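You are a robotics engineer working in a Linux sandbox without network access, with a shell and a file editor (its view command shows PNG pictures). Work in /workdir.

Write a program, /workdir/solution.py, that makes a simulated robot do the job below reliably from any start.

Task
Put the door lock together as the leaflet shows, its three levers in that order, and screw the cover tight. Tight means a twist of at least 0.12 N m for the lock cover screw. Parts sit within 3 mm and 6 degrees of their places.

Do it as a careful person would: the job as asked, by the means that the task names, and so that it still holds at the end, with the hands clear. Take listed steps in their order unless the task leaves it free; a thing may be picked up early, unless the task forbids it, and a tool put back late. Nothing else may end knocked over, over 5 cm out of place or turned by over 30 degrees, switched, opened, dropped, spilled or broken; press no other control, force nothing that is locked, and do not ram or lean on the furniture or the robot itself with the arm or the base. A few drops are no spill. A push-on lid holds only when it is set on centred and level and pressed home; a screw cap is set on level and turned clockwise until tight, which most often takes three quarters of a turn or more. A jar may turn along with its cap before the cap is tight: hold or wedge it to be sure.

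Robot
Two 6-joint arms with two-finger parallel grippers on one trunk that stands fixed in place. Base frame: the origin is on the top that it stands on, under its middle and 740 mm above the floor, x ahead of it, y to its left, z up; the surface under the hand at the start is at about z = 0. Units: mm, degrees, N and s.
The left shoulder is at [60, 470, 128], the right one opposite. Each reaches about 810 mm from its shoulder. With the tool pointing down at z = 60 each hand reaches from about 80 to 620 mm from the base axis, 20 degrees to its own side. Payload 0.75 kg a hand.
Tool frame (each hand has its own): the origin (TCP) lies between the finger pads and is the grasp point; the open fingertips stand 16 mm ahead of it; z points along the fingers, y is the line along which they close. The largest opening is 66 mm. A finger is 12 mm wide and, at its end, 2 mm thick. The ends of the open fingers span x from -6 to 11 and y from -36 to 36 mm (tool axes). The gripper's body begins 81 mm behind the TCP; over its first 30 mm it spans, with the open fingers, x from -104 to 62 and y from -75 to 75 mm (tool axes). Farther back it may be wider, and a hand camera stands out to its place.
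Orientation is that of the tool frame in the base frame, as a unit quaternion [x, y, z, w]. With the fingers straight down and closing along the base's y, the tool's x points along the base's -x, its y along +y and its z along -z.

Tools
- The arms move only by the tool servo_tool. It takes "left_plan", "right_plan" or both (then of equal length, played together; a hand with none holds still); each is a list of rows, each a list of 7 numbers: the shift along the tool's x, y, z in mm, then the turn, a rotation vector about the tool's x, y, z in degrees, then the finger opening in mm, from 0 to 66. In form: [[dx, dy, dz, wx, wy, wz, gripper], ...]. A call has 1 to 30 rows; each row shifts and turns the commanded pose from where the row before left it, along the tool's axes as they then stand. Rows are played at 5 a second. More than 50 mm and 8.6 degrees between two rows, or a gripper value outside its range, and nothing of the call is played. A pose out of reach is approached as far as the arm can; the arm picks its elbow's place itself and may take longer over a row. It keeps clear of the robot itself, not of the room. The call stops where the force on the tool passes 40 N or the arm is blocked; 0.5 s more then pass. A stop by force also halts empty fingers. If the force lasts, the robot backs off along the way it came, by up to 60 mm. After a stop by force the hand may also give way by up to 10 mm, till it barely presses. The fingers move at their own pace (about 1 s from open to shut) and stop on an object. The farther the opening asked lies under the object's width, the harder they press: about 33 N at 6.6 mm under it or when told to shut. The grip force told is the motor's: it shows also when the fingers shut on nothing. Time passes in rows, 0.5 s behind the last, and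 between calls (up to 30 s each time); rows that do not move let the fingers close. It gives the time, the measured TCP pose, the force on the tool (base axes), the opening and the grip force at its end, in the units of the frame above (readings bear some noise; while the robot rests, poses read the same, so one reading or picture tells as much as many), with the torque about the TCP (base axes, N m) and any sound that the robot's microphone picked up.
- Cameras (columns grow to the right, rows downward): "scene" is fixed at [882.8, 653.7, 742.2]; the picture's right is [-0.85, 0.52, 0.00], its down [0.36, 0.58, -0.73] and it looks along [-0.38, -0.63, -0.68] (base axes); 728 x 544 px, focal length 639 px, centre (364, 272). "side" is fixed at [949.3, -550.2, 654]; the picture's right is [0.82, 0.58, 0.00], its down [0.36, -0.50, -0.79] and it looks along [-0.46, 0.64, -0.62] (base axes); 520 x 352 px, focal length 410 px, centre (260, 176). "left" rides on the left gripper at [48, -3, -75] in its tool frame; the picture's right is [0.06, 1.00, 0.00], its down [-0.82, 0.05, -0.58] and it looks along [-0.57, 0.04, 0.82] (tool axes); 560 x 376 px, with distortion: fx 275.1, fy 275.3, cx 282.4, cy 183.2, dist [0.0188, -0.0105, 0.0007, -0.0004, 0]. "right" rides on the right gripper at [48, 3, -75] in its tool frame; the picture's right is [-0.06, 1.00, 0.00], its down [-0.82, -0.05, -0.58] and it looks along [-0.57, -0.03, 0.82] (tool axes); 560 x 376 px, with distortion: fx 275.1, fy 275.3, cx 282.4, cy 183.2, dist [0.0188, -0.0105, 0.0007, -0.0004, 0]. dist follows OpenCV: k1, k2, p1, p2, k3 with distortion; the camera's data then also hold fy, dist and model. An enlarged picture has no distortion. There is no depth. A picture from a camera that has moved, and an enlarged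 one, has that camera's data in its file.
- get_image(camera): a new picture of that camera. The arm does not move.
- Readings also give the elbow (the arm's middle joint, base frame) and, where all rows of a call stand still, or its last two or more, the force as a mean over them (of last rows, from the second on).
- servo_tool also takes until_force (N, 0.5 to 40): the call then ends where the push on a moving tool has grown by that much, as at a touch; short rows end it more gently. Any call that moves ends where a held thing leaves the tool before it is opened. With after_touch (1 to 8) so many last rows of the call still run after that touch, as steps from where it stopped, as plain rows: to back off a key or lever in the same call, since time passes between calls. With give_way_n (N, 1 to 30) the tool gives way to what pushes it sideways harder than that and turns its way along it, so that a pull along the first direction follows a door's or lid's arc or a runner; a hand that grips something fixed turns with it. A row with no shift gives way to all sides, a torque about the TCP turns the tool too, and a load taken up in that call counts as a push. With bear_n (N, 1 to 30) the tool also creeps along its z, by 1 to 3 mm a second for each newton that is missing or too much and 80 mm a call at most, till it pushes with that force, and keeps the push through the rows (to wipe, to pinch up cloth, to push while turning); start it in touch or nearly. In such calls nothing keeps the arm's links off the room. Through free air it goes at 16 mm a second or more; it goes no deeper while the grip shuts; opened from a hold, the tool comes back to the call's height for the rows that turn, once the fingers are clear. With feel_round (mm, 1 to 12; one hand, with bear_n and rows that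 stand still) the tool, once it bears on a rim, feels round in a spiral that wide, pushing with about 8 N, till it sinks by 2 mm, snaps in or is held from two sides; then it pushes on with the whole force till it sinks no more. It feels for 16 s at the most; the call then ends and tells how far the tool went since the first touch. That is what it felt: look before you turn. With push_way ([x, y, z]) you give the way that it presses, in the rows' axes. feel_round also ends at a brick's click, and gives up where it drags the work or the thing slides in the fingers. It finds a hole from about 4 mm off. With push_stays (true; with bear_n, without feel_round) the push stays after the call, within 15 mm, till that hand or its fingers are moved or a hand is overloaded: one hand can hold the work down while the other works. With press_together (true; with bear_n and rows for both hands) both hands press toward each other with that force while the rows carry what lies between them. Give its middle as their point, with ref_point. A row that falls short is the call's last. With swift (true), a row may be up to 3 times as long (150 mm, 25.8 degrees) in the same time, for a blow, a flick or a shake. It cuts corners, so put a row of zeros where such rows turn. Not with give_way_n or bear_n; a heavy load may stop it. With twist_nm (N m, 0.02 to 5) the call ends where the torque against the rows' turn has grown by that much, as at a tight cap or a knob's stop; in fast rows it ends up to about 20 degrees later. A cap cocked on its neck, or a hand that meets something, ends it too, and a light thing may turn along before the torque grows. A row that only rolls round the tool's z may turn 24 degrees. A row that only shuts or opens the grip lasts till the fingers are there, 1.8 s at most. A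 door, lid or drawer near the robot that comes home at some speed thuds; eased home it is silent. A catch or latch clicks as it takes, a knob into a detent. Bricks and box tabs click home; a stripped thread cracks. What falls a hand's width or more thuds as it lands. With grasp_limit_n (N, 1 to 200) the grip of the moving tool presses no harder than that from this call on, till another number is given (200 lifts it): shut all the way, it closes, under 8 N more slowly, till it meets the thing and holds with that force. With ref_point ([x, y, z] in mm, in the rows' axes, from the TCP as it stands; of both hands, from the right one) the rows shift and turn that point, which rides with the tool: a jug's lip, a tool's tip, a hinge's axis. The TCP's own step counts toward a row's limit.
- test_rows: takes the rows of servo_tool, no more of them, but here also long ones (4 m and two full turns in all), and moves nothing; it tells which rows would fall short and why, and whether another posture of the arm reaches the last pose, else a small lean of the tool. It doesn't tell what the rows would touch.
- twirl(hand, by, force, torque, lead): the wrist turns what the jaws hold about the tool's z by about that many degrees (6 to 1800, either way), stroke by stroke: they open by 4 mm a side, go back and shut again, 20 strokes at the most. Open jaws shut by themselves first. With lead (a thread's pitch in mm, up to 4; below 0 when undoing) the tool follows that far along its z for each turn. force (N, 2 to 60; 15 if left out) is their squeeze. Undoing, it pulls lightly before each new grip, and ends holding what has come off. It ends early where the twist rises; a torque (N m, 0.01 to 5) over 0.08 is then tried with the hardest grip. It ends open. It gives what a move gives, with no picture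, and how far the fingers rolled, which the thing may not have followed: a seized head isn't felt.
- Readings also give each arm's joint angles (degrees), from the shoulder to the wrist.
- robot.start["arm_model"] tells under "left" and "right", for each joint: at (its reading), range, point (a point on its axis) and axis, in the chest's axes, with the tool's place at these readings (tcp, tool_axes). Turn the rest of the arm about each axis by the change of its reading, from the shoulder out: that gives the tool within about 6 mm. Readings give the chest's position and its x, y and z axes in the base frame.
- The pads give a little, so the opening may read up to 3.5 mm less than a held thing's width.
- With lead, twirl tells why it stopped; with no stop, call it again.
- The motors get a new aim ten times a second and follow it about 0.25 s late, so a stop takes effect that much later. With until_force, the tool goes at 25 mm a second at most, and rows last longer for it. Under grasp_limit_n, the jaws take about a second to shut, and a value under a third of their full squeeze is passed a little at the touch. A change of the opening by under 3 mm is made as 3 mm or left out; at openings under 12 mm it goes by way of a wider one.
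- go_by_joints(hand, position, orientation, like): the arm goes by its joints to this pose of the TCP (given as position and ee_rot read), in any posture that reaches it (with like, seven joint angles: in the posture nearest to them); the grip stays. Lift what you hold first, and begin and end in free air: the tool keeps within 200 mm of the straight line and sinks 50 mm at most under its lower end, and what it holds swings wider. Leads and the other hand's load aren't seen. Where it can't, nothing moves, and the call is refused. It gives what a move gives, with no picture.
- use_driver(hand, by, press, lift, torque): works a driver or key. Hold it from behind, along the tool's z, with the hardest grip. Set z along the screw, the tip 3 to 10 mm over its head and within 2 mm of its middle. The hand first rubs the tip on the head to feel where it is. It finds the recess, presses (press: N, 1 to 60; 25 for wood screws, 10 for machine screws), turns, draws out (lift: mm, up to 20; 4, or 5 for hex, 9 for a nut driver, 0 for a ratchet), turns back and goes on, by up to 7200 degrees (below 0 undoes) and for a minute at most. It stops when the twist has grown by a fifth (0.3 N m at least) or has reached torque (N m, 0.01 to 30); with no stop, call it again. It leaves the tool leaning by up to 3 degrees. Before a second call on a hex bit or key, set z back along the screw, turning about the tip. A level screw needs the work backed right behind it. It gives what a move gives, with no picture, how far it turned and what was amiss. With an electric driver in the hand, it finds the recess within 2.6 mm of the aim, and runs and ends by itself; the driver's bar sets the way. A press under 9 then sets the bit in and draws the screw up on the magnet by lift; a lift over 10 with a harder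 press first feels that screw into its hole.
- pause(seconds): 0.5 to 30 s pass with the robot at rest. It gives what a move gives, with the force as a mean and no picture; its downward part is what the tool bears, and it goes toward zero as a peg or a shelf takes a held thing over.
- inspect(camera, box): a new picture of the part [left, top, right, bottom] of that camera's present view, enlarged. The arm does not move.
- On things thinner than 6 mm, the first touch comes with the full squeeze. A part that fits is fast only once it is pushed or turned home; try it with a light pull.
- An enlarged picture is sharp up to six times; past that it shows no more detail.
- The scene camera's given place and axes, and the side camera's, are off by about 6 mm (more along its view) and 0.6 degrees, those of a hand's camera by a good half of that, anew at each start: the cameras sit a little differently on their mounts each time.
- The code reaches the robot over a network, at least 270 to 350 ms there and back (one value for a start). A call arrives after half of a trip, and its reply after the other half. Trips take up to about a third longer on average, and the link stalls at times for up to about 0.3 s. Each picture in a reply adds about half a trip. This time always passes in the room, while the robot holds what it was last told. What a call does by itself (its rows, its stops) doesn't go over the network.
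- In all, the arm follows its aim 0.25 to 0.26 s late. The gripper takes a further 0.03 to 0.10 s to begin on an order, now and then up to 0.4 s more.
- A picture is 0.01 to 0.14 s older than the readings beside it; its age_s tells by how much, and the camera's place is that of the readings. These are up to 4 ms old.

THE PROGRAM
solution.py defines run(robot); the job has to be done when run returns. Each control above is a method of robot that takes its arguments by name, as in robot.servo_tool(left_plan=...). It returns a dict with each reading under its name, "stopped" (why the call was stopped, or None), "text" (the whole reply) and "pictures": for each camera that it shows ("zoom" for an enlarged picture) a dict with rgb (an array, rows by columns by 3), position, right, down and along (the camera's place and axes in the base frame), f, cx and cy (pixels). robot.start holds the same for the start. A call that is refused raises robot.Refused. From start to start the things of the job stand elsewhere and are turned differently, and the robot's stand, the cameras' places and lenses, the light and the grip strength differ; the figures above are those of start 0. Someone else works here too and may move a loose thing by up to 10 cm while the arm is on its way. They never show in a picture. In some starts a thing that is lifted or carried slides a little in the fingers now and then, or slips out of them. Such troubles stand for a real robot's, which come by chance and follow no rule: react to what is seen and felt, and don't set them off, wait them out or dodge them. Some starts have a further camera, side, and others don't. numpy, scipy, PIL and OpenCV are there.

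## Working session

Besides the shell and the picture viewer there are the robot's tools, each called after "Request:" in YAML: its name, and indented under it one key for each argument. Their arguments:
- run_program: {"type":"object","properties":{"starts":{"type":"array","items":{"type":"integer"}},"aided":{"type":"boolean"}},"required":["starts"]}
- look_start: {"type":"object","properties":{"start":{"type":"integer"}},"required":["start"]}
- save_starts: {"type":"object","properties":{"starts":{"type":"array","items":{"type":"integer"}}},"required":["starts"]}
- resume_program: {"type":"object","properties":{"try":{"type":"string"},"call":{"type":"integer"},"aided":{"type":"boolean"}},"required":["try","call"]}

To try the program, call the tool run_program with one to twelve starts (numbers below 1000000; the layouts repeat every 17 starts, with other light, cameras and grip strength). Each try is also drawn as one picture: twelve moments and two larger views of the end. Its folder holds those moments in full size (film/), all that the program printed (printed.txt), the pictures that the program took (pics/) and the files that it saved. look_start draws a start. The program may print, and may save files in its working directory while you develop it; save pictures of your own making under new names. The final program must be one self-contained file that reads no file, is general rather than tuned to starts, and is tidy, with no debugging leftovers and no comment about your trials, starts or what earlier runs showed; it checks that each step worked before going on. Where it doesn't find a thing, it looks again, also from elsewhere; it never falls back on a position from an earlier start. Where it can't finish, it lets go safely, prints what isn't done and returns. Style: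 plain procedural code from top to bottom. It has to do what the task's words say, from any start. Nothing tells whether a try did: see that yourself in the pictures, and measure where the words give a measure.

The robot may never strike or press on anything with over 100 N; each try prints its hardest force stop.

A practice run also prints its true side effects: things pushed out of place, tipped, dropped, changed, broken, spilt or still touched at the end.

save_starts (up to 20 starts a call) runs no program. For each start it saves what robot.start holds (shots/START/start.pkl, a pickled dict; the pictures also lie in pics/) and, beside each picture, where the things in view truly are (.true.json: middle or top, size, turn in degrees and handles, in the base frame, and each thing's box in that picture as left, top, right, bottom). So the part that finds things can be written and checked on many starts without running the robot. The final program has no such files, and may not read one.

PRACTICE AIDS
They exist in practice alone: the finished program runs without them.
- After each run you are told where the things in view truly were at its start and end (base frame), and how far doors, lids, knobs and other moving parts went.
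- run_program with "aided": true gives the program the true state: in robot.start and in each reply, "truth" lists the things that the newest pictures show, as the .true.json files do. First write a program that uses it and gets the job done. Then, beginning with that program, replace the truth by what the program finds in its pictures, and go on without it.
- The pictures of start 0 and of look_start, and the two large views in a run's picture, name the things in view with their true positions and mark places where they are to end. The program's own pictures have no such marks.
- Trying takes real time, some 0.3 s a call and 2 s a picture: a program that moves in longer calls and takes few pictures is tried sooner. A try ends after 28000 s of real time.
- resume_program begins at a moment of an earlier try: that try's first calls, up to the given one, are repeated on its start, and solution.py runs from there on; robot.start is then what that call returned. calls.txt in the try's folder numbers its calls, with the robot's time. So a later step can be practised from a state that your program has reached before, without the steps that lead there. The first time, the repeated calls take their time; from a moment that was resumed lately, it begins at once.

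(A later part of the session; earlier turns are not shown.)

```bash
cd /workdir && cat src/72_find.py src/78_locate.py src/80_grips.py src/82_pick.py src/83_regrasp.py
```

```text
# ---------------------------------------------------------------- finding things

SURE, LIKELY = 0.68, {"leaflet": 0.5, "parts board": 0.36, "tool board": 0.36, "case": 0.45, "driver": 0.45}
HEIGHTS = {"case": 25, "parts board": 9, "tool board": 9, "leaflet": 0, "driver": 105}


def lying(name, point, attitude, yaw):
    """A thing in this attitude with its middle over the point."""
    if name in HEIGHTS:
        return shift(*point[:2], 12 * (name == "driver")) @ rz(yaw)
    return shift(*point) @ rz(yaw) @ attitude @ shift(*-MIDDLES[name])


def closed():
    return carrier.get("cover") == "case"


def known_parts(name):
    """The placed models of the things that may be mistaken for this one."""
    return [(MODELS[other], place(other)) for other in things() if other not in FURNITURE[:3] and name not in chain(other)
            and not (closed() and other in PARTS[:8])]


def riders_of(name, T):
    return [(MODELS[other], T @ state[other]) for other in things() if carrier[other] == name]


def over_case(point):
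    return "case" in state and bool((np.abs(apply(inv(place("case")), point)[:2]) < (95, 70)).all())


def spots(name, view, middle, reach):
    """Places within reach of middle that look most like the thing, the best first."""
    if name == "leaflet":
        return [np.array([middle[0], y, 0]) for y in (0, 80, -80, 160, -160)]
    middle, grain = np.r_[middle[:2], HEIGHTS.get(name, 13)], float(np.clip(SIZES[name] / 20, 1.2, 6))
    flat = flatten(view, middle, reach + SIZES[name], grain, known_parts(name))
    poses = [lying(name, middle, ATTITUDES[name][0][0], yaw) for yaw in range(0, 360, 20 if name in SCREWS else 10)]
    found = sweep(flat, name, poses, reach, 40, False)
    points = [(score, shift(*apply(T, MIDDLES[name])[:2], middle[2])) for score, T in found]
    points = [T[:3, 3] for _, T in distinct(points, 10 if SIZES[name] < 16 else 6, 8 + 0.3 * SIZES[name], 1)]
    higher = [on_plane(view, project(view, point), 50 if closed() else 36) for point in points]
    return [high if name not in HEIGHTS and over_case(high) else low for low, high in zip(points, higher)]


def height_of(name, T):
    """How far a thing at T is above the bench, the furniture or the closed case."""
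    grounds = [other for other in FURNITURE[:3] + ["cover"] * closed() if other in state]
    return room(MODELS[name], T, [(MODELS[other], place(other), radius_of(other)) for other in grounds])


def rested(name, T, eye):
    """T slid down the line of sight until the thing rests."""
    ray = unit(apply(T, MIDDLES[name]) - eye)
    T = shift(*ray * (60 - corners_of(name, T)[:, 2].min()) / ray[2]) @ T
    for _ in range(9):
        T = shift(*ray * height_of(name, T)) @ T
    return T


def rated(name, view, T, spread, prior):
    """Fit a thing from T: its score, pose and information."""
    share, length, T, info = fit_thing(name, T, view, prior, spread, neighbours(name, T), T)
    boundless = dict(view, blinds=[], centre=view["centre"] + 5000, size=view["size"] + 10000)
    whole = edge_geometry(MODELS[name], T, boundless, showing(MODELS[name], T, boundless, riders_of(name, T)))[3].sum()
    score = share * (0.4 + 0.6 * painted(name, T, view)) * min(1, 0.3 + length / max(whole, 1))
    if SIZES[name] < 16:
        score -= 0.12 * (over_case(T[:3, 3]) and not closed()) + any(apart(MODELS[name], T, *other, 0) < -2.5 for other in known_parts(name))
    return score, T, info


def first_spread(name, resting):
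    if name in HEIGHTS:
        return np.array((25, 25, 0.2, 0.05, 0.05, 8) if name in FURNITURE else (8, 8, 2, 3, 3, 15))
    return np.array((8, 8, 1 if resting else 5, 15, 15, 15))


def search(name, view, point, attitudes):
    """The best fit of a thing near the point, in any of these attitudes and at any turn."""
    size, eye = SIZES[name], view["pose"][:3, 3]
    grain, reach = float(np.clip(size / 36, 0.45, 3.5)), min(8 + 0.35 * size, 45)
    flat = flatten(view, point, 1.15 * size + reach, grain, known_parts(name))
    yaws = np.arange(76, 105, 4) if name == "leaflet" else np.arange(0, 360, max(np.degrees(3 * grain / size), 4))
    poses = [lying(name, point, attitude, yaw) for attitude in attitudes for yaw in yaws]
    loose, firm = (np.diag(1.0 / first_spread(name, resting) ** 2) for resting in (False, True))
    starts = [T if name in HEIGHTS else rested(name, T, eye) for _, T in sweep(flat, name, poses, reach, 14 if name in SCREWS else 6)]
    best = max((rated(name, view, T, 2 * grain, loose) for T in starts), key=lambda item: item[0])
    resting = best if name in HEIGHTS else rated(name, view, rested(name, best[1], eye), grain, firm)
    return resting if resting[0] > best[0] - 0.08 else best


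def find_with(name, camera, middle, reach):
    """Look for a thing around middle with one camera, and enter it if it is there."""
    size, results = SIZES[name], []
    wide = zoom(camera, np.r_[middle[:2], HEIGHTS.get(name, 13)] + fence(reach, reach, 0), size if name == "leaflet" else size / 2)
    points = [point for point in spots(name, wide, middle, reach)
              if not any(norm(point[:2] - other[:2]) < 12 for other in now["mistaken"].get(name, []))]
    for point in points:
        view = wide if name == "leaflet" else zoom(camera, point, 14 + 1.35 * size)
        results.append((*search(name, view, point, ATTITUDES[name][0]), view, point))
        if results[-1][0] > SURE:
            break
    results.sort(key=lambda item: -item[0])
    for *_, view, point in results[:3]:
        if len(ATTITUDES[name]) > 1 and max(item[0] for item in results) < SURE:
            results.append((*search(name, view, point, ATTITUDES[name][1]), view, point))
    score, T, info, view, _ = max(results, key=lambda item: item[0], default=(0,) * 5)
    if score < LIKELY.get(name, 0.55):
        return False
    enter(name, view, T, info)
    return True


def enter(name, view, T, info):
    believe(name, T, first_spread(name, abs(height_of(name, T)) < 1.5))
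    accept(name, view, T, info)


def zones_for(name):
    """The middles of the bench's quarters, the one where the thing is expected first."""
    if name == "leaflet":
        return [np.array([180, 0, 0])]
    side = 0 if name == "case" else 1 if name in ("tool board", "driver", "cover", *SCREWS) else -1
    return [np.array([475, y, 0]) for y in sorted((-270, 0, 300), key=lambda y: abs(y - 280 * side))]


def fixed_cameras():
    return [camera for camera in now["lenses"] if camera not in HANDS]


def find_from_afar(name, zones):
    return any(find_with(name, camera, middle, 190) for middle in zones for camera in fixed_cameras())
# ---------------------------------------------------------------- looking until a thing is found


def look_over(point, distance=230):
    """Bring the nearer hand's camera over a point."""
    hand = nearer_hand(point)
    make_way_for(hand)
    travel(hand, lookout(hand, point, distance), None if load_of(hand) else 66)
    return hand


def find_in_seat(name, camera, point):
    """Whether a thing that was lost near its seat has fallen into it."""
    base = BASES.get(name)
    if base not in state or norm((place(base) @ SEATS[name])[:2, 3] - point[:2]) > 40:
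        return False
    look_at(camera, base, 0.42, adrift(base, 4, 2))
    believe(name, SEATS[name], (1, 1, 1, 3, 3, 3), on=base)
    if look_at(camera, name, 0.6) and seated(name):
        return True
    forget(name)
    return False


def find_from_close_by(name, point, reach):
    try:
        hand = look_over(np.r_[point[:2], 15], 330 if name in FURNITURE else 230)
    except Trouble:
        return False
    return find_in_seat(name, hand, point) or find_with(name, hand, point, reach)


def comb(name, zones):
    return any(find_from_close_by(name, zone + (x, y, 0), 110) for zone in zones for x in (-70, 80) for y in (-85, 85))


def locate(name):
    """Find a thing that is unknown or was missed: around its last place, then all over the bench, from afar and from close by."""
    if name in state and name not in now["missed"]:
        return
    last, zones = now["missed"].pop(name, None), zones_for(name)
    if name not in FURNITURE:
        forget(name)
    if last is not None:
        if find_from_close_by(name, last, 125):
            return
        now["mistaken"].setdefault(name, []).append(last)
    for hand in HANDS:
        park(hand)
    if not find_from_afar(name, zones if last is None else [last] + zones) and not comb(name, zones):
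        now["missed"][name], now["mistaken"][name] = zones[0] if last is None else last, []
        raise Trouble("the %s is nowhere to be seen" % name)


def survey():
    """Calibrate the hands' cameras and learn where everything lies; what stays hidden is sought again when its turn comes."""
    for hand in HANDS:
        park(hand)
        calibrate_fingers(hand)
    for name in FURNITURE:
        find_from_afar(name, zones_for(name))
    loose = ["driver", "cover", *LEVERS[::-1], "dead bolt", "latch", "follower", "spring", *SCREWS]
    for name in loose:
        find_from_afar(name, zones_for(name)[:1])
    for name in ("tool board", "case", "parts board"):
        locate(name)
        look_at(look_over(place(name)[:3, 3] + 20 * UP), name, 0.36)
    for name in loose:
        if name in SCREWS and name in state and not look_at(look_over(place(name)[:3, 3]), name, 0.55, adrift(name, 3, 10)):
            forget(name)
        if name not in state:
            comb(name, zones_for(name)[:1])
# ---------------------------------------------------------------- ways to hold a thing, and its seat in the case


def pinches(points, spins, width, depths, leans=range(-50, 51, 10), cost=0.0):
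    """Rows of (pose of the fingertips on the thing, its width there, cost); a deep grip is better than a shallow one."""
    return [(shift(*point) @ spin @ ry(lean) @ rz(flip) @ DOWN @ shift(0, 0, depth), width, cost + (max(depths) - depth) / 6)
            for point, spin, lean, flip, depth in itertools.product(points, spins, leans, (0, 180), depths)]


def around(axis, step=15):
    return [axis(a) for a in range(0, 360, step)]


ROUND = range(-180, 180, 10)
GRIPS = {
    "latch": pinches(dots((-12, -4, 6), 0, 4.6), around(rx, 180), 8.1, (-0.5, 1, 2.5), ROUND)
    + pinches(dots((-12, -4, 6), 0, 4.6), [rx(90), rx(-90)], 9.3, (0.5, 2)),
    "follower": pinches([(0, 0, 12)], around(rz), 16.1, (0, 2, 4))
    + pinches([(0, 0, 7.8)], [rz(90)], 32, (1.5, 3), ROUND, 1.0) + pinches([(0, 0, 3)], [rx(180)], 14.1, (1.5,), cost=0.5),
    "spring": pinches([(0, 0, 0)], around(rx, 10), 9.8, (1, 2.2)),
    "dead bolt": pinches(dots((-36, -33), 0, 9), [rx(0)], 21.8, (0, 1.5)) + pinches([(-52, 0, 7)], [rx(0)], 21.8, (0, 3), cost=0.8)
    + pinches([(-38, 0, 6.2)], around(rx, 180), 21.8, (0, 3), ROUND, 0.6) + pinches([(-38, 0, 6.2)], [rx(90), rx(-90)], 12.5, (0, 4)),
    **dict.fromkeys(LEVERS, pinches(dots((-10, -2), 0, 1.5), around(rx, 180), 20.2, (0, 1, 2.5), ROUND)
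                    + pinches([(5, 0, 1.5)], [rx(90), rx(-90)], 3, (0, 3))),
    "cover": pinches([(2, 2, 9)], around(rz), 22.2, (0, 2, 4)),
    **dict.fromkeys(SCREWS, pinches([(0, 0, 11.8)], around(rz, 10), 9, (0.7, 1.7, 2.7), range(0, 121, 8))
                    + pinches([(0, 0, 4.3)], around(rz, 10), 4.7, (1.3,), (64, 76, 88, 100, 125, 140, 155), 0.5)
                    + pinches([(0, 0, 7)], [T @ rx(-76) for T in around(rz, 10)], 15, (2.4,), (-15, 0, 15), 1.0)),
    "driver": [(T @ shift(TIP[0, 3], 0, 0), *rest) for T, *rest in pinches([(0, 0, 72)], around(rz, 180), 32.2, (8,), [0])]
    + pinches([(0, 0, 72)], around(rz), 33.3, (4,), range(20, 91, 10), 1.0),
    "case": pinches(dots((-58, -30, 0, 30, 58), (-45.5, 45.5), 40), [rz(0)], 3, (4, 7), range(-40, 41, 10))
    + pinches(dots(71.5, (-30, 0, 30), 40), [rz(90)], 3, (4, 7), range(-40, 41, 10))}
GRIPS = {name: tuple(map(np.array, zip(*rows))) for name, rows in GRIPS.items()}

FROM_BEHIND = np.where(np.arange(len(GRIPS["driver"][0])) < 4, 0, np.inf)

PARTS = ["latch", "follower", "spring", "dead bolt", *LEVERS, "cover", *SCREWS]
SEATS = {"latch": shift(-32, 27, FLOOR + 0.7), "follower": shift(2, 2, FLOOR) @ rz(46), "spring": shift(37.2, 27.1, FLOOR + 4.9),
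         "dead bolt": shift(-26, -26, FLOOR), **{name: shift(-5, -26, FLOOR + 3 + 3 * k) for k, name in enumerate(LEVERS)},
         "cover": shift(0, 0, WALL + 0.2), **{name: shift(x, y, 41) for name, (x, y) in zip(SCREWS, SCREW_HOLES)},
         "driver": shift(60, 75, 9.5) @ rz(90)}
BASES = {**dict.fromkeys(PARTS, "case"), "driver": "tool board"}
ALIKE = {"follower": around(rz, 180), "spring": [a @ b for a in around(rz, 180) for b in around(rx, 10)],
         **dict.fromkeys(SCREWS + ["driver"], around(rz, 10))}
# How high above its seat a part may be let go, and by how much it may be rolled on its way in.
DROPS = {"spring": (2.5, 3.5, 4.5), "dead bolt": (0, 1.5, 3, 4.5), **dict(zip(LEVERS, ((5, 6.5, 8), (2, 3.5, 5), (0, 1, 2.5))))}
ROLLS = {"latch": (0, -4, 4), "dead bolt": (0, -4, 4), **dict.fromkeys(LEVERS, (0, -5, 5))}


def slant(T):
    """The cost of a hand that leans, above all sideways or with its camera low."""
    lean, side = np.degrees(np.arccos((-T[..., 2, 2]).clip(-1, 1))), np.degrees(np.arcsin(np.abs(T[..., 2, 1]).clip(0, 1)))
    return np.where(lean < 58, (lean / 40) ** 3 + np.minimum((side / 7) ** 2, side / 12) + T[..., 2, 0].clip(None, 0) ** 2, np.inf)


def relief(points):
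    """The height of what stands on the bench around these points, the case and the leaflet apart."""
    heights = np.zeros((400, 250), np.uint8)
    bodies = [apply(place(name), body) for name in things() if not set(chain(name)) & {"case", "leaflet", *HANDS}
              for body in MODELS[name]["bodies"]]
    for body in sorted(bodies, key=lambda body: body[:, 2].max()):
        cv2.fillConvexPoly(heights, cv2.convexHull((body[:, :2] / 4 + (0, 200)).round().astype(np.int32)), body[:, 2].max())
    cells = np.nan_to_num(points[..., :2] / 4 + (0, 200)).round().astype(int).clip(0, (249, 399))
    return cv2.dilate(heights, np.ones((7, 7)))[cells[..., 1], cells[..., 0]]


def body_room(T):
    """The gap between the corners of the gripper's body and the bench, the leaflet or the things that stand about."""
    points = np.vstack([BODY, fence(83, 75, -97) - (25, 0, 0)]) @ np.swapaxes(T[..., :3, :3], -1, -2) + T[..., None, :3, 3]
    gaps = points[..., 2] - (relief(points) - 10.0).clip(0)
    if "leaflet" in state:
        gaps = np.minimum(gaps, -depth_in(MODELS["leaflet"]["solids"], apply(inv(place("leaflet")), points)))
    return gaps.min(-1)


def effort(hand, T):
    """The cost of holding the hand at T, or at each pose of a stack."""
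    hard = strain(hand, T)
    return np.where((hard < 0.85) & (body_room(T) > 12), 4 * hard ** 2, np.inf) + slant(T)


def seatings(name):
    """The poses, in its base's frame, in which a thing may be brought to its seat."""
    return np.array([SEATS[name] @ rx(roll) @ alike for roll in ROLLS.get(name, [0]) for alike in ALIKE.get(name, [np.eye(4)])])


def around_seat(name):
    """A thing's base with the parts that go in before it, in the base's frame."""
    before = PARTS[:PARTS.index(name)] if name in PARTS else []
    return [(MODELS[other], SEATS.get(other, np.eye(4)), radius_of(other)) for other in [BASES[name]] + before]


def drop_for(name, seating, grip, width):
    """How high above its seat a part in this grip is best let go, and the cost of the fingers' want of room there."""
    scene, choices = around_seat(name), []
    for drop in DROPS.get(name, [0]):
        free = room(gripper(round(width + 1.5)), shift(0, 0, drop) @ seating @ grip, scene, 2.5)
        choices.append((tightness(free) + drop / 8, drop))
        if free >= 2.5:
            break
    return min(choices)


def tightness(free):
    return np.inf if free < 0.1 else (2.5 - min(free, 2.5)) ** 2 / 4


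@functools.cache
def seatable(name):
    """Rows of (grip, pose of the fingertips in the base's frame, cost) that bring a thing to its seat."""
    poses, widths, _ = GRIPS[name]
    known, out = {}, []
    for seating in seatings(name):
        tips = seating @ poses
        for k in np.flatnonzero((tips[:, 2, 2] < -0.55) & (np.abs(tips[:, 2, 1]) < 0.088)):
            key = tuple(tips[k].round(1).flat)
            if key not in known:
                cost, drop = drop_for(name, seating, poses[k], widths[k]) if fits_between(name, k) else (np.inf, 0)
                known[key] = shift(0, 0, drop) @ tips[k], cost
            if known[key][1] < np.inf:
                out.append((k, *known[key]))
    return tuple(map(np.array, zip(*out)))


@functools.cache
def fits_between(name, k):
    """Whether the fingers touch the thing only where they are meant to."""
    poses, widths, _ = GRIPS[name]
    return name == "spring" or apart(fingers(widths[k] + 1), poses[k], MODELS[name], np.eye(4), 1) > 0
# ---------------------------------------------------------------- picking up and putting down


def backed(T, mm):
    """T moved up by mm, square to the line along which the fingers close."""
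    return shift(*unit(UP - T[2, 1] * T[:3, 1]) * mm) @ T


def grip_room(name, T, k, scene):
    """The cost of the fingers' want of room in taking grip k on a thing at T, and the opening to come with."""
    pose, width, choices = T @ GRIPS[name][0][k], GRIPS[name][1][k], []
    free = room(gripper(round(width)), pose, scene, 2.5) if fits_between(name, k) else 0
    for spare, cost in ((15, 0), (9, 0.4), (5, 1.5)) if free > 0.1 else ():
        model, least = gripper(round(width + spare)), free
        for mm in (0, 6, 15, 35):
            least = room(model, backed(pose, mm), scene + [(MODELS[name], T, radius_of(name))], least)
        choices.append((tightness(least) + cost, round(width + spare)))
        if least >= free - 0.2:
            break
    return min(choices, default=(np.inf, 66))


def best_grip(hand, name, T, later):
    """The cost, number and opening of the best grip on a thing at T; later is what each grip costs afterwards."""
    poses, _, extra = GRIPS[name]
    costs, scene, best = extra + later + effort(hand, T @ poses), surroundings(name), (np.inf, 0, 66)
    for k in np.argsort(costs):
        if costs[k] >= best[0]:
            break
        cost, width = grip_room(name, T, k, scene)
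        if costs[k] + cost < best[0] and arm_room(hand, readings_for(hand, T @ poses[k])) > 0:
            best = costs[k] + cost, k, width
    return best


def seat_costs(hand, name):
    """What it costs to bring a part to its seat, for each grip."""
    k, tips, costs = seatable(name)
    out = np.full(len(GRIPS[name][0]), np.inf)
    np.minimum.at(out, k, costs + effort(hand, place(BASES[name]) @ tips))
    return out


def insist(camera, name, least, astray=np.zeros(6)):
    if not look_at(camera, name, least, astray):
        now["missed"][name] = place(name)[:3, 3]
        raise Trouble("the %s is not where it was" % name)


def reach_for(hand, name, k, width):
    """Bring the open fingers to grip k, looking at the thing on the way down."""
    def pose():
        return place(name) @ GRIPS[name][0][k]
    planned = pose()
    travel(hand, backed(planned, 45), 66)
    insist(hand, name, 0.5, adrift(name, 3, 4))
    if not near(planned, pose(), 30, 12):
        raise Trouble("the %s lies otherwise than it seemed" % name)
    glide(hand, backed(pose(), 16), 15, width=width)
    settle(hand, backed(pose(), 14), 2.5, 4, 2)
    insist(hand, name, 0.42, adrift(name, 1.5, 2))
    glide(hand, backed(pose(), 2), 6)
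    settle(hand, pose(), 1.2, 0.7, 1.2, 12)


def grasp(hand, name, k):
    """Shut the fingers on the thing."""
    width = set_fingers(hand, 0, 3)
    if not -4.5 < width - GRIPS[name][1][k] < 2.5:
        loosen(name, adrift(name, 3, 8))
        raise Trouble("the fingers did not get hold of the %s" % name)


def pick(hand, name, k, width):
    reach_for(hand, name, k, width)
    grasp(hand, name, k)
    axis = place(name)[:3, 2]
    way = 55 * axis if name == "driver" and axis[2] > 0.9 else 35 * UP
    hand_over(name, hand)
    loosen(name, (0.8, 1.2, 0.8, 2, 2, 3))
    glide(hand, shift(*way) @ tip(hand), 8, free=False)
    check_load(hand, name)


def check_load(hand, name):
    """See how the thing now lies in the fingers."""
    loosen(name, (0.3, 0.1, 0.3, 0.3, 1, 0.3))
    if width_of(hand) < 0.5 or not any(look_at(hand, name, 0.38, adrift(name, *astray)) for astray in ((2, 4), (6, 14))):
        raise Trouble("the %s is not in the fingers as it should be" % name)


def let_go(hand, width, onto=None):
    """Open the fingers without a jerk and draw them up."""
    relax(hand)
    load = load_of(hand)
    if load:
        hand_over(load, onto)
        loosen(load, (0.8, 0.8, 1.5, 2, 2, 2))
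    set_fingers(hand, min(width, 66), 3)
    start = tip(hand)
    play(hand, [readings_for(hand, backed(start, mm)) for mm in (4, 8, 13, 20, 30, 42)], free=False)
# ---------------------------------------------------------------- putting a thing down to take it anew

YAWS = np.array(around(rz))
# Pairs of an attitude in which a thing may be let go on the bench, and the one in which it then comes to rest.
TOPPLES = [(rx(roll), rx(0)) for roll in (0, -20, 20, -40, 40, -55, 55)] + [(ry(pitch), rx(0)) for pitch in (-20, 20, -68, 68)]
RESTS = {
    "follower": TOPPLES[:3] + [(rx(side * roll), rx(side * 90)) for side in (-1, 1) for roll in (90, 105)],
    "spring": [(T, T) for T in around(rx, 10)], "cover": TOPPLES[:1],
    "driver": [(rx(98) @ T, rx(98) @ T) for T in around(rz)],
    **dict.fromkeys(["latch", "dead bolt", *LEVERS], TOPPLES),
    **dict.fromkeys(SCREWS, [(rx(tilt) @ T, rx(76) @ T) for T in around(rz, 10) for tilt in (56, 76, 110)])}
TOLL = 3.0


def gaps_on_bench(points, names):
    """How far these points, given as complex numbers, are from the footprints of the named things."""
    free = np.ones((700, 500), np.uint8)
    for name in names:
        cv2.fillConvexPoly(free, cv2.convexHull((corners_of(name)[:, :2] / 2 + (0, 350)).round().astype(np.int32)), 0)
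    gaps = 2 * cv2.distanceTransform(free, cv2.DIST_L2, 5)
    return gaps[(points.imag / 2 + 350).round().astype(int).clip(0, 699), (points.real / 2).round().astype(int).clip(0, 499)]


def free_spot(hand, name):
    """A bare place on the bench or a board, near the thing, where the hand can lean in any direction."""
    points = (np.arange(280, 571, 10)[:, None] + 1j * np.arange(-500, 501, 10)).ravel()
    others = [other for other in things() if other != name and carrier[other] not in HANDS]
    tall = [other for other in others if corners_of(other)[:, 2].max() > 40]
    costs = ((SIZES[name] + 30 - gaps_on_bench(points, others)).clip(0) * 8 + (150 - gaps_on_bench(points, tall)).clip(0)
             + np.abs(np.abs(points - complex(*shoulder[hand][:2, 3])) - 360) + 0.2 * np.abs(points - complex(*place(name)[:2, 3])))
    return shift(points[costs.argmin()].real, points[costs.argmin()].imag, 0)


def on_bench(name, attitude):
    T = attitude @ shift(*-MIDDLES[name])
    return shift(0, 0, -corners_of(name, T)[:, 2].min()) @ T


def spot_costs(hand, name, spot, attitude, grips, widths):
    """The cost, by yaw and grip, of holding a thing on the spot; and by grip, how high it has to be for the fingers' sake."""
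    tips = on_bench(name, attitude) @ grips
    drops = (0.8 - tips[:, 2, 3] + 5 * np.abs(tips[:, 2, 0]) + (widths / 2 + 5) * np.abs(tips[:, 2, 1])).clip(0)
    costs, good = np.full((len(YAWS), len(grips)), np.inf), (slant(tips) < 7) & (drops < 7)
    costs[:, good] = effort(hand, spot @ YAWS[:, None] @ tips[good])
    return costs, drops


def put_costs(hand, name, spot, later, grips, widths):
    """The cost, by way of resting, yaw and grip, of putting a thing down and taking it again; and the drops."""
    poses, spans, extra = GRIPS[name]
    useful, rows = np.isfinite(later), []
    for attitude, rest in RESTS[name]:
        costs, drops = spot_costs(hand, name, spot, attitude, grips, widths)
        if np.isfinite(costs).any():
            again, lifts = spot_costs(hand, name, spot, rest, poses[useful], spans[useful])
            costs += (again + (extra + later)[useful] + np.where(lifts > 0, np.inf, 0)).min(1, initial=np.inf)[:, None]
        rows.append((costs + TOLL + drops / 3 + norm(gap(attitude, rest)) / 40, drops))
    return tuple(map(np.array, zip(*rows)))


def detour_costs(hand, name, spot, later):
    """What each grip costs afterwards, if the thing may be put down once more on its way."""
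    return np.minimum(later, put_costs(hand, name, spot, later, *GRIPS[name][:2])[0].min((0, 1)))


def put_plan(hand, name, spot, later):
    """The cost and pose of the best way to put down a thing as it lies in the fingers."""
    grip, scene = inv(state[name]), surroundings(name)
    costs, drops = (table[..., 0] for table in put_costs(hand, name, spot, later, grip[None], np.array([width_of(hand)])))
    for way, yaw in zip(*np.unravel_index(np.argsort(costs, axis=None)[:40], costs.shape)):
        T = shift(0, 0, drops[way] + 0.5) @ spot @ YAWS[yaw] @ on_bench(name, RESTS[name][way][0])
        if costs[way, yaw] < np.inf and room(gripper(width_of(hand) + 6), shift(0, 0, 4) @ T @ grip, scene) > 3:
            return costs[way, yaw], T
    return np.inf, None


def put_down(hand, name, T):
    """Set the held thing on the bench at T, and see where it comes to rest."""
    goal = T @ inv(state[name])
    travel(hand, shift(0, 0, 25) @ goal)
    glide(hand, shift(0, 0, 3) @ goal, 8)
    settle(hand, goal, 5, 1, 3, free=False)
    let_go(hand, width_of(hand) + 8)
    now["missed"][name] = place(name)[:3, 3]
```

```bash
cd /workdir && cat src/84_seat.py src/86_case.py src/88_drive.py src/90_run.py; cat dev/lg.sh dev/ed.py
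```

```text
# ---------------------------------------------------------------- bringing a thing to its seat

# The height above its seat at which a thing first meets its base, and how far off its seat it may be left.
ENTRIES = {"latch": 15, "follower": 4.6, "spring": 12.3, "dead bolt": 22, **dict(zip(LEVERS, (19, 16, 13))), "cover": 6.2,
           **dict.fromkeys(SCREWS, 5.2), "driver": 36}
SLACK = {"latch": (1.8, 3), "follower": (1.5, 4), "spring": (2.4, 5), "dead bolt": (1.6, 3), **dict.fromkeys(LEVERS, (1.6, 3.5)),
         "cover": (1.3, 1.2), **dict.fromkeys(SCREWS, (1.6, 9)), "driver": (8, 14)}


def seat_plan(hand, name, options):
    """The cost, pose and drop of the best of these ways to seat a thing as it lies in the fingers."""
    grip = inv(state[name])
    costs, choices = effort(hand, place(BASES[name]) @ options @ grip), []
    for i in np.argsort(costs)[:4]:
        cost, drop = drop_for(name, options[i], grip, width_of(hand) + 1)
        choices.append((costs[i] + cost, options[i], drop))
    return min(choices, key=lambda item: item[0])


def look_at_seat(hand, name):
    """See the held thing and the base under it in the same light."""
    base = BASES[name]
    check_load(hand, name)
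    loosen(base, adrift(base, 0.2, 0.1))
    seat = corners_of(name, place(base) @ SEATS[name])
    view = zoom(hand, np.vstack([seat, corners_of("case")[8:16]]), 10) if base == "case" else zoom(hand, seat, 40)
    seen = [observe(other, view, 0.42, adrift(other, 1, 1)) for other in [base] + ["cover"] * (name in SCREWS)]
    if not any(seen):
        now["missed"][base] = place(base)[:3, 3]
        raise Trouble("the %s is not where it was" % base)
    if name in SCREWS:
        look_from_afar(name, "cover")


def look_from_afar(*names):
    """See these things together with each camera that stands off."""
    for camera in fixed_cameras() + list(now["witnesses"]):
        view = zoom(camera, np.vstack([corners_of(name) for name in names]), 8)
        for name in names[::-1]:
            observe(name, view, 0.55 if name in SCREWS else 0.48)


def sink(hand, goal, drop):
    """Lower the thing in short steps, bearing lightly and steering where it catches."""
    push, caught = np.zeros(3), 0
    while caught < 7:
        left = tip(hand)[2, 3] - goal(drop)[2, 3]
        if left < 0.7:
            break
        play(hand, [readings_for(hand, shift(*push) @ goal(drop + max(left - 3.5, -0.3)))], free=False)
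        miss = gap(tip(hand), goal(drop))
        if left + miss[2] > 0.8:
            push, caught = push / 2, 0
        else:
            push, caught = (push + np.r_[0.7 * miss[:2], -1.2]).clip(-4, 4), caught + 1


def insert(hand, name, seating, drop):
    def goal(height):
        return place(BASES[name]) @ shift(0, 0, height) @ seating @ inv(state[name])
    travel(hand, goal(ENTRIES[name] + 16))
    if name in SCREWS:
        call_witness(hand, place(name)[:3, 3] - 20 * UP)
    look_at_seat(hand, name)
    for _ in range(5):
        glide(hand, goal(ENTRIES[name] + 5), 6, free=False)
        look_at_seat(hand, name)
        settle(hand, goal(ENTRIES[name] + 2.5), 0.7, 1.5, 0.6, 10)
        sink(hand, goal, drop)
        look_at_seat(hand, name)
        if gap(goal(drop), tip(hand))[2] < 1.5:
            break
    else:
        raise Trouble("the %s does not go down into its seat" % name)
    if name in ("latch", "spring", "dead bolt"):
        settle(hand, goal(drop + 0.3), 0.8, 1.5, 2, 6, free=False)
    let_go(hand, width_of(hand) + 5, BASES[name])


def seat_error(name):
    """How far a thing is from its seat, in mm and degrees; round things may be spun."""
    T, seat = inv(place(BASES[name])) @ place(name), SEATS[name]
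    if name in SCREWS + ["driver"]:
        return norm((T - seat)[:3, 3].clip((-np.inf, -np.inf, 0))), angle(T[:3, 2], UP)
    if name == "spring":
        return norm((T - seat)[:3, 3]), 90 - abs(90 - angle(T[:3, 0], seat[:3, 0]))
    return norm((T - seat)[:3, 3]), min(norm(gap(T, seat @ alike)[3:]) for alike in ALIKE.get(name, [np.eye(4)]))


def seated(name):
    return name in state and all(np.less(seat_error(name), SLACK[name]))


def review(hand, name):
    """Look, with open fingers, at how a thing has come to rest on its base."""
    set_fingers(hand, 66, 4)
    look_at(hand, BASES[name], 0.42, adrift(BASES[name], 1, 1))
    insist(hand, name, 0.42, adrift(name, 2, 5))
    if not seated(name) or name in SCREWS:
        look_from_afar(name, BASES[name])
# ---------------------------------------------------------------- bringing the case within a hand's reach


def span_costs(hand, cells, tips, costs):
    """For each (x, y, yaw) of the case, the least cost of having the hand at any of these poses in the case's frame."""
    wrists = (tips @ inv(TIP) @ shift(0, 0, -WRIST))[:, :3, 3]
    order = np.argsort(costs)
    order = order[np.unique((wrists[order] / 18).round(), axis=0, return_index=True)[1]]
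    toward = (complex(*shoulder[hand][:2, 3]) - cells[:, 0] - 1j * cells[:, 1]) * np.exp(-1j * np.radians(cells[:, 2]))
    spans = distance.cdist(np.column_stack([toward.real, toward.imag, np.full(len(cells), shoulder[hand][2, 3])]), wrists[order])
    return (costs[order] + np.interp(spans, (550, 570, 583, 592, 598, 700), (0, 0.3, 1, 2.2, 8, 60))).min(1)


def work_costs(hand, names, cells):
    """For each (x, y, yaw) of the case, the cost of fitting these parts with this hand."""
    total = np.zeros(len(cells))
    for name in names:
        k, tips, costs = seatable(name)
        poses, _, extra = GRIPS[name]
        picks = np.minimum(effort(hand, place(name) @ poses), 3) if name in state else 0 * extra
        total += span_costs(hand, cells, tips, costs + extra[k] + picks[k] + slant(tips))
        if name in SCREWS:
            total += 2 * span_costs(hand, cells, (SEATS[name] @ shift(0, 0, 14) @ GRIPS["driver"][0])[:1], np.zeros(1))
    return total


def bench_room(cells):
    """For each (x, y, yaw) of the case, its gap to the other things on the bench."""
    ends = np.array([95 + 70j, -95 + 70j, -95 - 70j, 95 - 70j])
    outline = np.linspace(ends, np.roll(ends, 1), 14, endpoint=False).ravel()
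    points = cells[:, :1] + 1j * cells[:, 1:2] + outline * np.exp(1j * np.radians(cells[:, 2:]))
    return gaps_on_bench(points, [name for name in things() if not set(chain(name)) & {"case", *HANDS}]).min(1)


def case_route(hand, names):
    """Poses that take the case, clear of the other things, to where the hand can fit these parts best."""
    T = place("case")
    steps = np.arange(-18, 19)
    grid = np.stack(np.meshgrid(T[0, 3] + 10 * steps, T[1, 3] + 12 * steps, heading(T[:3, 0]) + 6 * steps, indexing="ij"), -1)
    here = (18, 18, 18)
    gaps = bench_room(grid.reshape(-1, 3)).reshape(grid.shape[:3])
    allowed = (gaps >= min(4, gaps[here])) & (grid[..., 0] <= max(T[0, 3], 520))
    toll = np.where(allowed, 0.01 * (12 - gaps).clip(0), np.inf)
    moves = np.stack(np.meshgrid(*[(-1, 0, 1)] * 3, indexing="ij"), -1)
    fares = norm(moves * (0.04, 0.05, 0.12), axis=-1)
    costs = np.full(gaps.shape, np.inf)
    costs[here] = 0
    for _ in range(36):
        costs = np.minimum(costs, ndimage.grey_erosion(costs, structure=-fares, mode="nearest") + toll)
    reached = np.isfinite(costs)
    totals = costs + 0.8 * (costs > 0)
    totals[reached] += work_costs(hand, names, grid[reached]) + 0.03 * (12 - gaps[reached]).clip(0)
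    route = [np.unravel_index(totals.argmin(), totals.shape)]
    while route[-1] != here:
        nearby = [tuple(cell) for cell in (route[-1] + moves.reshape(-1, 3)).clip(0, 36)]
        route.append(min((costs[cell] + fare, cell) for cell, fare in zip(nearby, fares.flat) if cell != route[-1])[1])
    return [shift(*grid[cell][:2], 0) @ rz(grid[cell][2]) for cell in route[-2::-1]]


def slide_case(step, pivot):
    """Take it that the case went along with this step of a point on it."""
    state["case"] = shift(*pivot[:2] + step[:2], 0) @ rz(step[5]) @ shift(*-pivot[:2], 0) @ state["case"]
    slip = np.r_[np.radians(np.cross(UP, state["case"][:3, 3] - pivot)), UP] * (2 + 0.3 * abs(step[5]) + 0.1 * norm(step[:3]))
    loosen("case", np.outer(slip, slip) + np.diag([2.0, 2.0, 0, 0, 0, 0]))


def case_grip(hand, handle, route):
    """The cost, number and opening of the best grip for leading the case along the route."""
    T = place("case")
    grips = inv(T) @ place(handle) @ GRIPS[handle][0]
    step = gap(T, route[min(5, len(route) - 1)])
    spin, arms = 65 * np.radians(step[5]), grips[:, :3, 3] @ T[:3, :3].T
    twist = np.abs(65 * spin - np.cross(arms, step[:3])[:, 2]) / np.hypot(norm(step[:2]), spin)
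    efforts = np.array([effort(hand, pose @ grips) for pose in route[:14]])
    return best_grip(hand, handle, place(handle), 2 * efforts.clip(0, 6).mean(0) + efforts[:4].max(0) / 4 + twist / 20)


def drag_case(hand, handle, k, width, route):
    """Lead the case along as much of the route as one grip allows."""
    reach_for(hand, handle, k, width)
    grasp(hand, handle, k)
    grip, unloaded, stuck = inv(place("case")) @ place(handle) @ GRIPS[handle][0][k], bias[hand], 0
    try:
        while route and stuck < 4:
            T, start = place("case"), tip(hand)
            left = np.array([norm(gap(T, pose) * (1, 1, 0, 0, 0, 1.5)) for pose in route])
            route = route[left.argmin():]
            stuck = 0 if left.argmin() else stuck + 1
            if len(route) == 1 and left.min() < 6:
                break
            ahead = route[min(2, len(route) - 1)]
            goal = ahead @ inv(T) @ start
            goal = frame((rz(gap(start, goal)[5] + heading(start[:2, 1]) - heading((T @ grip)[:2, 1])) @ T @ grip)[:3, :3],
                         np.r_[goal[:2, 3], (T @ grip)[2, 3]])
            if effort(hand, goal) == np.inf or room(gripper(width_of(hand)), goal, surroundings(*PARTS, "case")) < 3:
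                break
            doubt[hand] = 3 * SCATTER ** 2
            glide(hand, goal, 8)
            slide_case(gap(start, tip(hand)), start[:3, 3])
            if not any(look_at(camera, "case", 0.45) for camera in fixed_cameras() + [hand]):
                break
    finally:
        bias[hand] = unloaded
        let_go(hand, width)
        loosen("case", (1.5, 1.5, 0, 0, 0, 1.5))
    insist(hand, "case", 0.42, adrift("case", 3, 3))


def bring_case(hand, names):
    """Move the case, by a wall or by the cover's boss, until the hand can fit these things with ease."""
    handle = "cover" if seated("cover") else "case"
    for _ in range(6):
        route = case_route(hand, names)
        if not route:
            return
        grips = {mover: case_grip(mover, handle, route) for mover in HANDS}
        mover = min(HANDS, key=lambda mover: grips[mover][0] + 2 * (mover != hand))
        if grips[mover][0] == np.inf:
            return
        make_way_for(mover)
        drag_case(mover, handle, *grips[mover][1:], route)
# ---------------------------------------------------------------- the screwdriver


def over_screw(hand, screw, height):
    """The hand upright, with the driver's tip this high over the screw's head."""
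    head = apply(place(screw), (0, 0, 14)) + height * UP
    return facing_pose(hand, head, 0, 0) @ shift(*-state["driver"][:3, 3])


def aim_driver(hand, screw):
    travel(hand, over_screw(hand, screw, 25))
    call_witness(hand, place(screw)[:3, 3])
    for height in (14, 5):
        check_load(hand, "driver")
        look_at(hand, "cover", 0.42, adrift("cover", 1, 1))
        look_at(hand, screw, 0.5, adrift(screw, 1.5, 3))
        look_from_afar("driver", screw, "cover")
        settle(hand, over_screw(hand, screw, height), 0.7, 1.2, 0.8, 10)


def tighten(hand, screw):
    aim_driver(hand, screw)
    reading = take_reading(now["robot"].use_driver(hand=hand, by=7200, press=10, lift=4, torque=0.2))
    lose_track(hand)
    return reading
# ---------------------------------------------------------------- the job


def hand_for(name):
    if name not in state:
        return "left" if name in ("cover", "driver", *SCREWS) else "right"
    return nearer_hand((2 * place(name) + place("case"))[:3, 3] / 3)


def bring_in(hand, name):
    """Pick a thing up and seat it; where no grip serves for both, put it down so that it lies better."""
    spot, plans = free_spot(hand, name), [seat_costs(hand, name)]
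    cost, k, width = best_grip(hand, name, place(name), plans[0])
    while cost > len(plans) * TOLL + 1.5 and len(plans) < 4:
        plans.append(detour_costs(hand, name, spot, plans[-1]))
        cost, k, width = best_grip(hand, name, place(name), plans[-1])
    if cost == np.inf:
        now["missed"][name] = place(name)[:3, 3]
        raise Trouble("the %s hand finds no grip on the %s" % (hand, name))
    pick(hand, name, k, width)
    cost, seating, drop = seat_plan(hand, name, seatings(name))
    detour, T = put_plan(hand, name, spot, plans[-2:][0]) if cost > TOLL else (np.inf, None)
    if detour < cost:
        put_down(hand, name, T)
    elif cost == np.inf:
        raise Trouble("the %s cannot be seated as it lies in the fingers" % name)
    else:
        insert(hand, name, seating, drop)
        review(hand, name)


def fit_part(name):
    locate("case")
    locate(name)
    if not seated(name):
        hand = hand_for(name)
        bring_case(hand, [other for other in PARTS[PARTS.index(name):] if hand_for(other) == hand])
        make_way_for(hand)
        bring_in(hand, name)
    return name not in now["missed"] and seated(name)


def recover():
    """After a trouble, set down what a hand still holds and bring both hands clear."""
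    for hand in HANDS:
        load = load_of(hand)
        if load and width_of(hand) < 0.5:
            now["missed"][load] = place(load)[:3, 3]
            forget(load)
        elif load:
            glide(hand, shift(0, 0, max(75 - corners_of(load)[:, 2].min(), 0)) @ tip(hand), 8, free=False)
            set_aside(hand, load)
        if not load_of(hand) and tip(hand)[2, 3] < 90:
            let_go(hand, max(width_of(hand) + 6, opening[hand]))


def set_aside(hand, name):
    """Put the held thing down on a free spot, in any way that the hand can."""
    spot = free_spot(hand, name)
    T = put_plan(hand, name, spot, np.zeros(len(GRIPS[name][0])))[1]
    if T is None:
        T = spot @ on_bench(name, frame(place(name)[:3, :3]))
        T = shift(0, 0, max(2 - apply(T @ inv(state[name]), gripper(width_of(hand))["corners"])[:, 2].min(), 0)) @ T
    put_down(hand, name, T)


def persist(step, name, tries=8):
    """Repeat a step until it tells that its work is done."""
    reason = "it did not come right"
    for _ in range(tries):
        try:
            recover()
            if step(name):
                return
        except (Trouble, now["robot"].Refused) as trouble:
            reason = trouble
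    raise Trouble("%s: %s" % (name, reason))
#!/bin/bash
# lg.sh run from-pattern [n] : compact log
sed -n "/$2/,\$p" /workdir/runs/$1/log.txt | grep -v -e search -e 'observe #.* True' | sed -e 's/np.float64//g; s/np.int64//g; s/  */ /g; s/\[ /[/g; s/\(\.[0-9][0-9]\)[0-9]*/\1/g' | cut -c1-${4:-150} | head -${3:-60}
def sub(p,a,b):
    p='/workdir/'+p; s=open(p).read(); assert s.count(a)==1,(p,a,s.count(a)); open(p,'w').write(s.replace(a,b))
def block(p,a,b,new):
    p='/workdir/'+p; s=open(p).read(); i=s.index(a); j=s.index(b,i+1) if b else len(s); open(p,'w').write(s[:i]+new+s[j:])
def fn(p,name,new):
    """Replace a top-level function."""
    import re
    p='/workdir/'+p; s=open(p).read(); i=s.index('def %s('%name); m=re.search(r'\n\n\n+(?=\S)',s[i:]); j=i+m.start() if m else len(s)
    if new.strip(): open(p,'w').write(s[:i]+new.strip('\n')+(s[j:] if m else '\n'))
    else: open(p,'w').write(s[:i]+(s[i+m.end():] if m else ''))
```

```bash
cd /workdir && ls runs/002_start6/pics | head -40; ls runs; ls runs/023_start0 runs/021_start0 | head -60
```

```text
000_left.json
000_left.png
000_right.json
000_right.png
000_scene.json
000_scene.png
000_side.json
000_side.png
002_zoom.json
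002_zoom.png
003_zoom.json
003_zoom.png
004_zoom.json
004_zoom.png
005_zoom.json
005_zoom.png
006_zoom.json
006_zoom.png
008_zoom.json
008_zoom.png
009_zoom.json
009_zoom.png
010_zoom.json
010_zoom.png
011_zoom.json
011_zoom.png
012_zoom.json
012_zoom.png
013_zoom.json
013_zoom.png
014_zoom.json
014_zoom.png
015_zoom.json
015_zoom.png
002_start6
003_start0
004_start0
004_start18
005_start0
006_start1
006_start13
006_start4
006_start6
007_start0
007_start1
007_start3
008_start0
009_start0
009_start5
010_start0
011_start19
011_start21
011_start22
011_start25
011_start29
011_start30
012_start0
012_start2
013_start0
013_start6
014_start0
014_start6
015_start0
015_start6
016_start17
016_start19
016_start22
016_start23
016_start30
016_start31
016_start33
016_start41
017_start0
017_start6
018_start0
019_start0
020_start0
021_start0
022_start0
023_start0
runs/021_start0:
calls.txt
film
film.png
pics
printed.txt
solution.py

runs/023_start0:
calls.txt
cp_aimed.pkl
film
film.png
log.pkl
log.txt
pics
printed.txt
solution.py
v001.jpg
v002.jpg
v003.jpg
v004.jpg
v005.jpg
v006.jpg
v007.jpg
v008.jpg
v009.jpg
v010.jpg
v011.jpg
v012.jpg
v013.jpg
v014.jpg
v015.jpg
v016.jpg
v017.jpg
v018.jpg
v019.jpg
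v020.jpg
```

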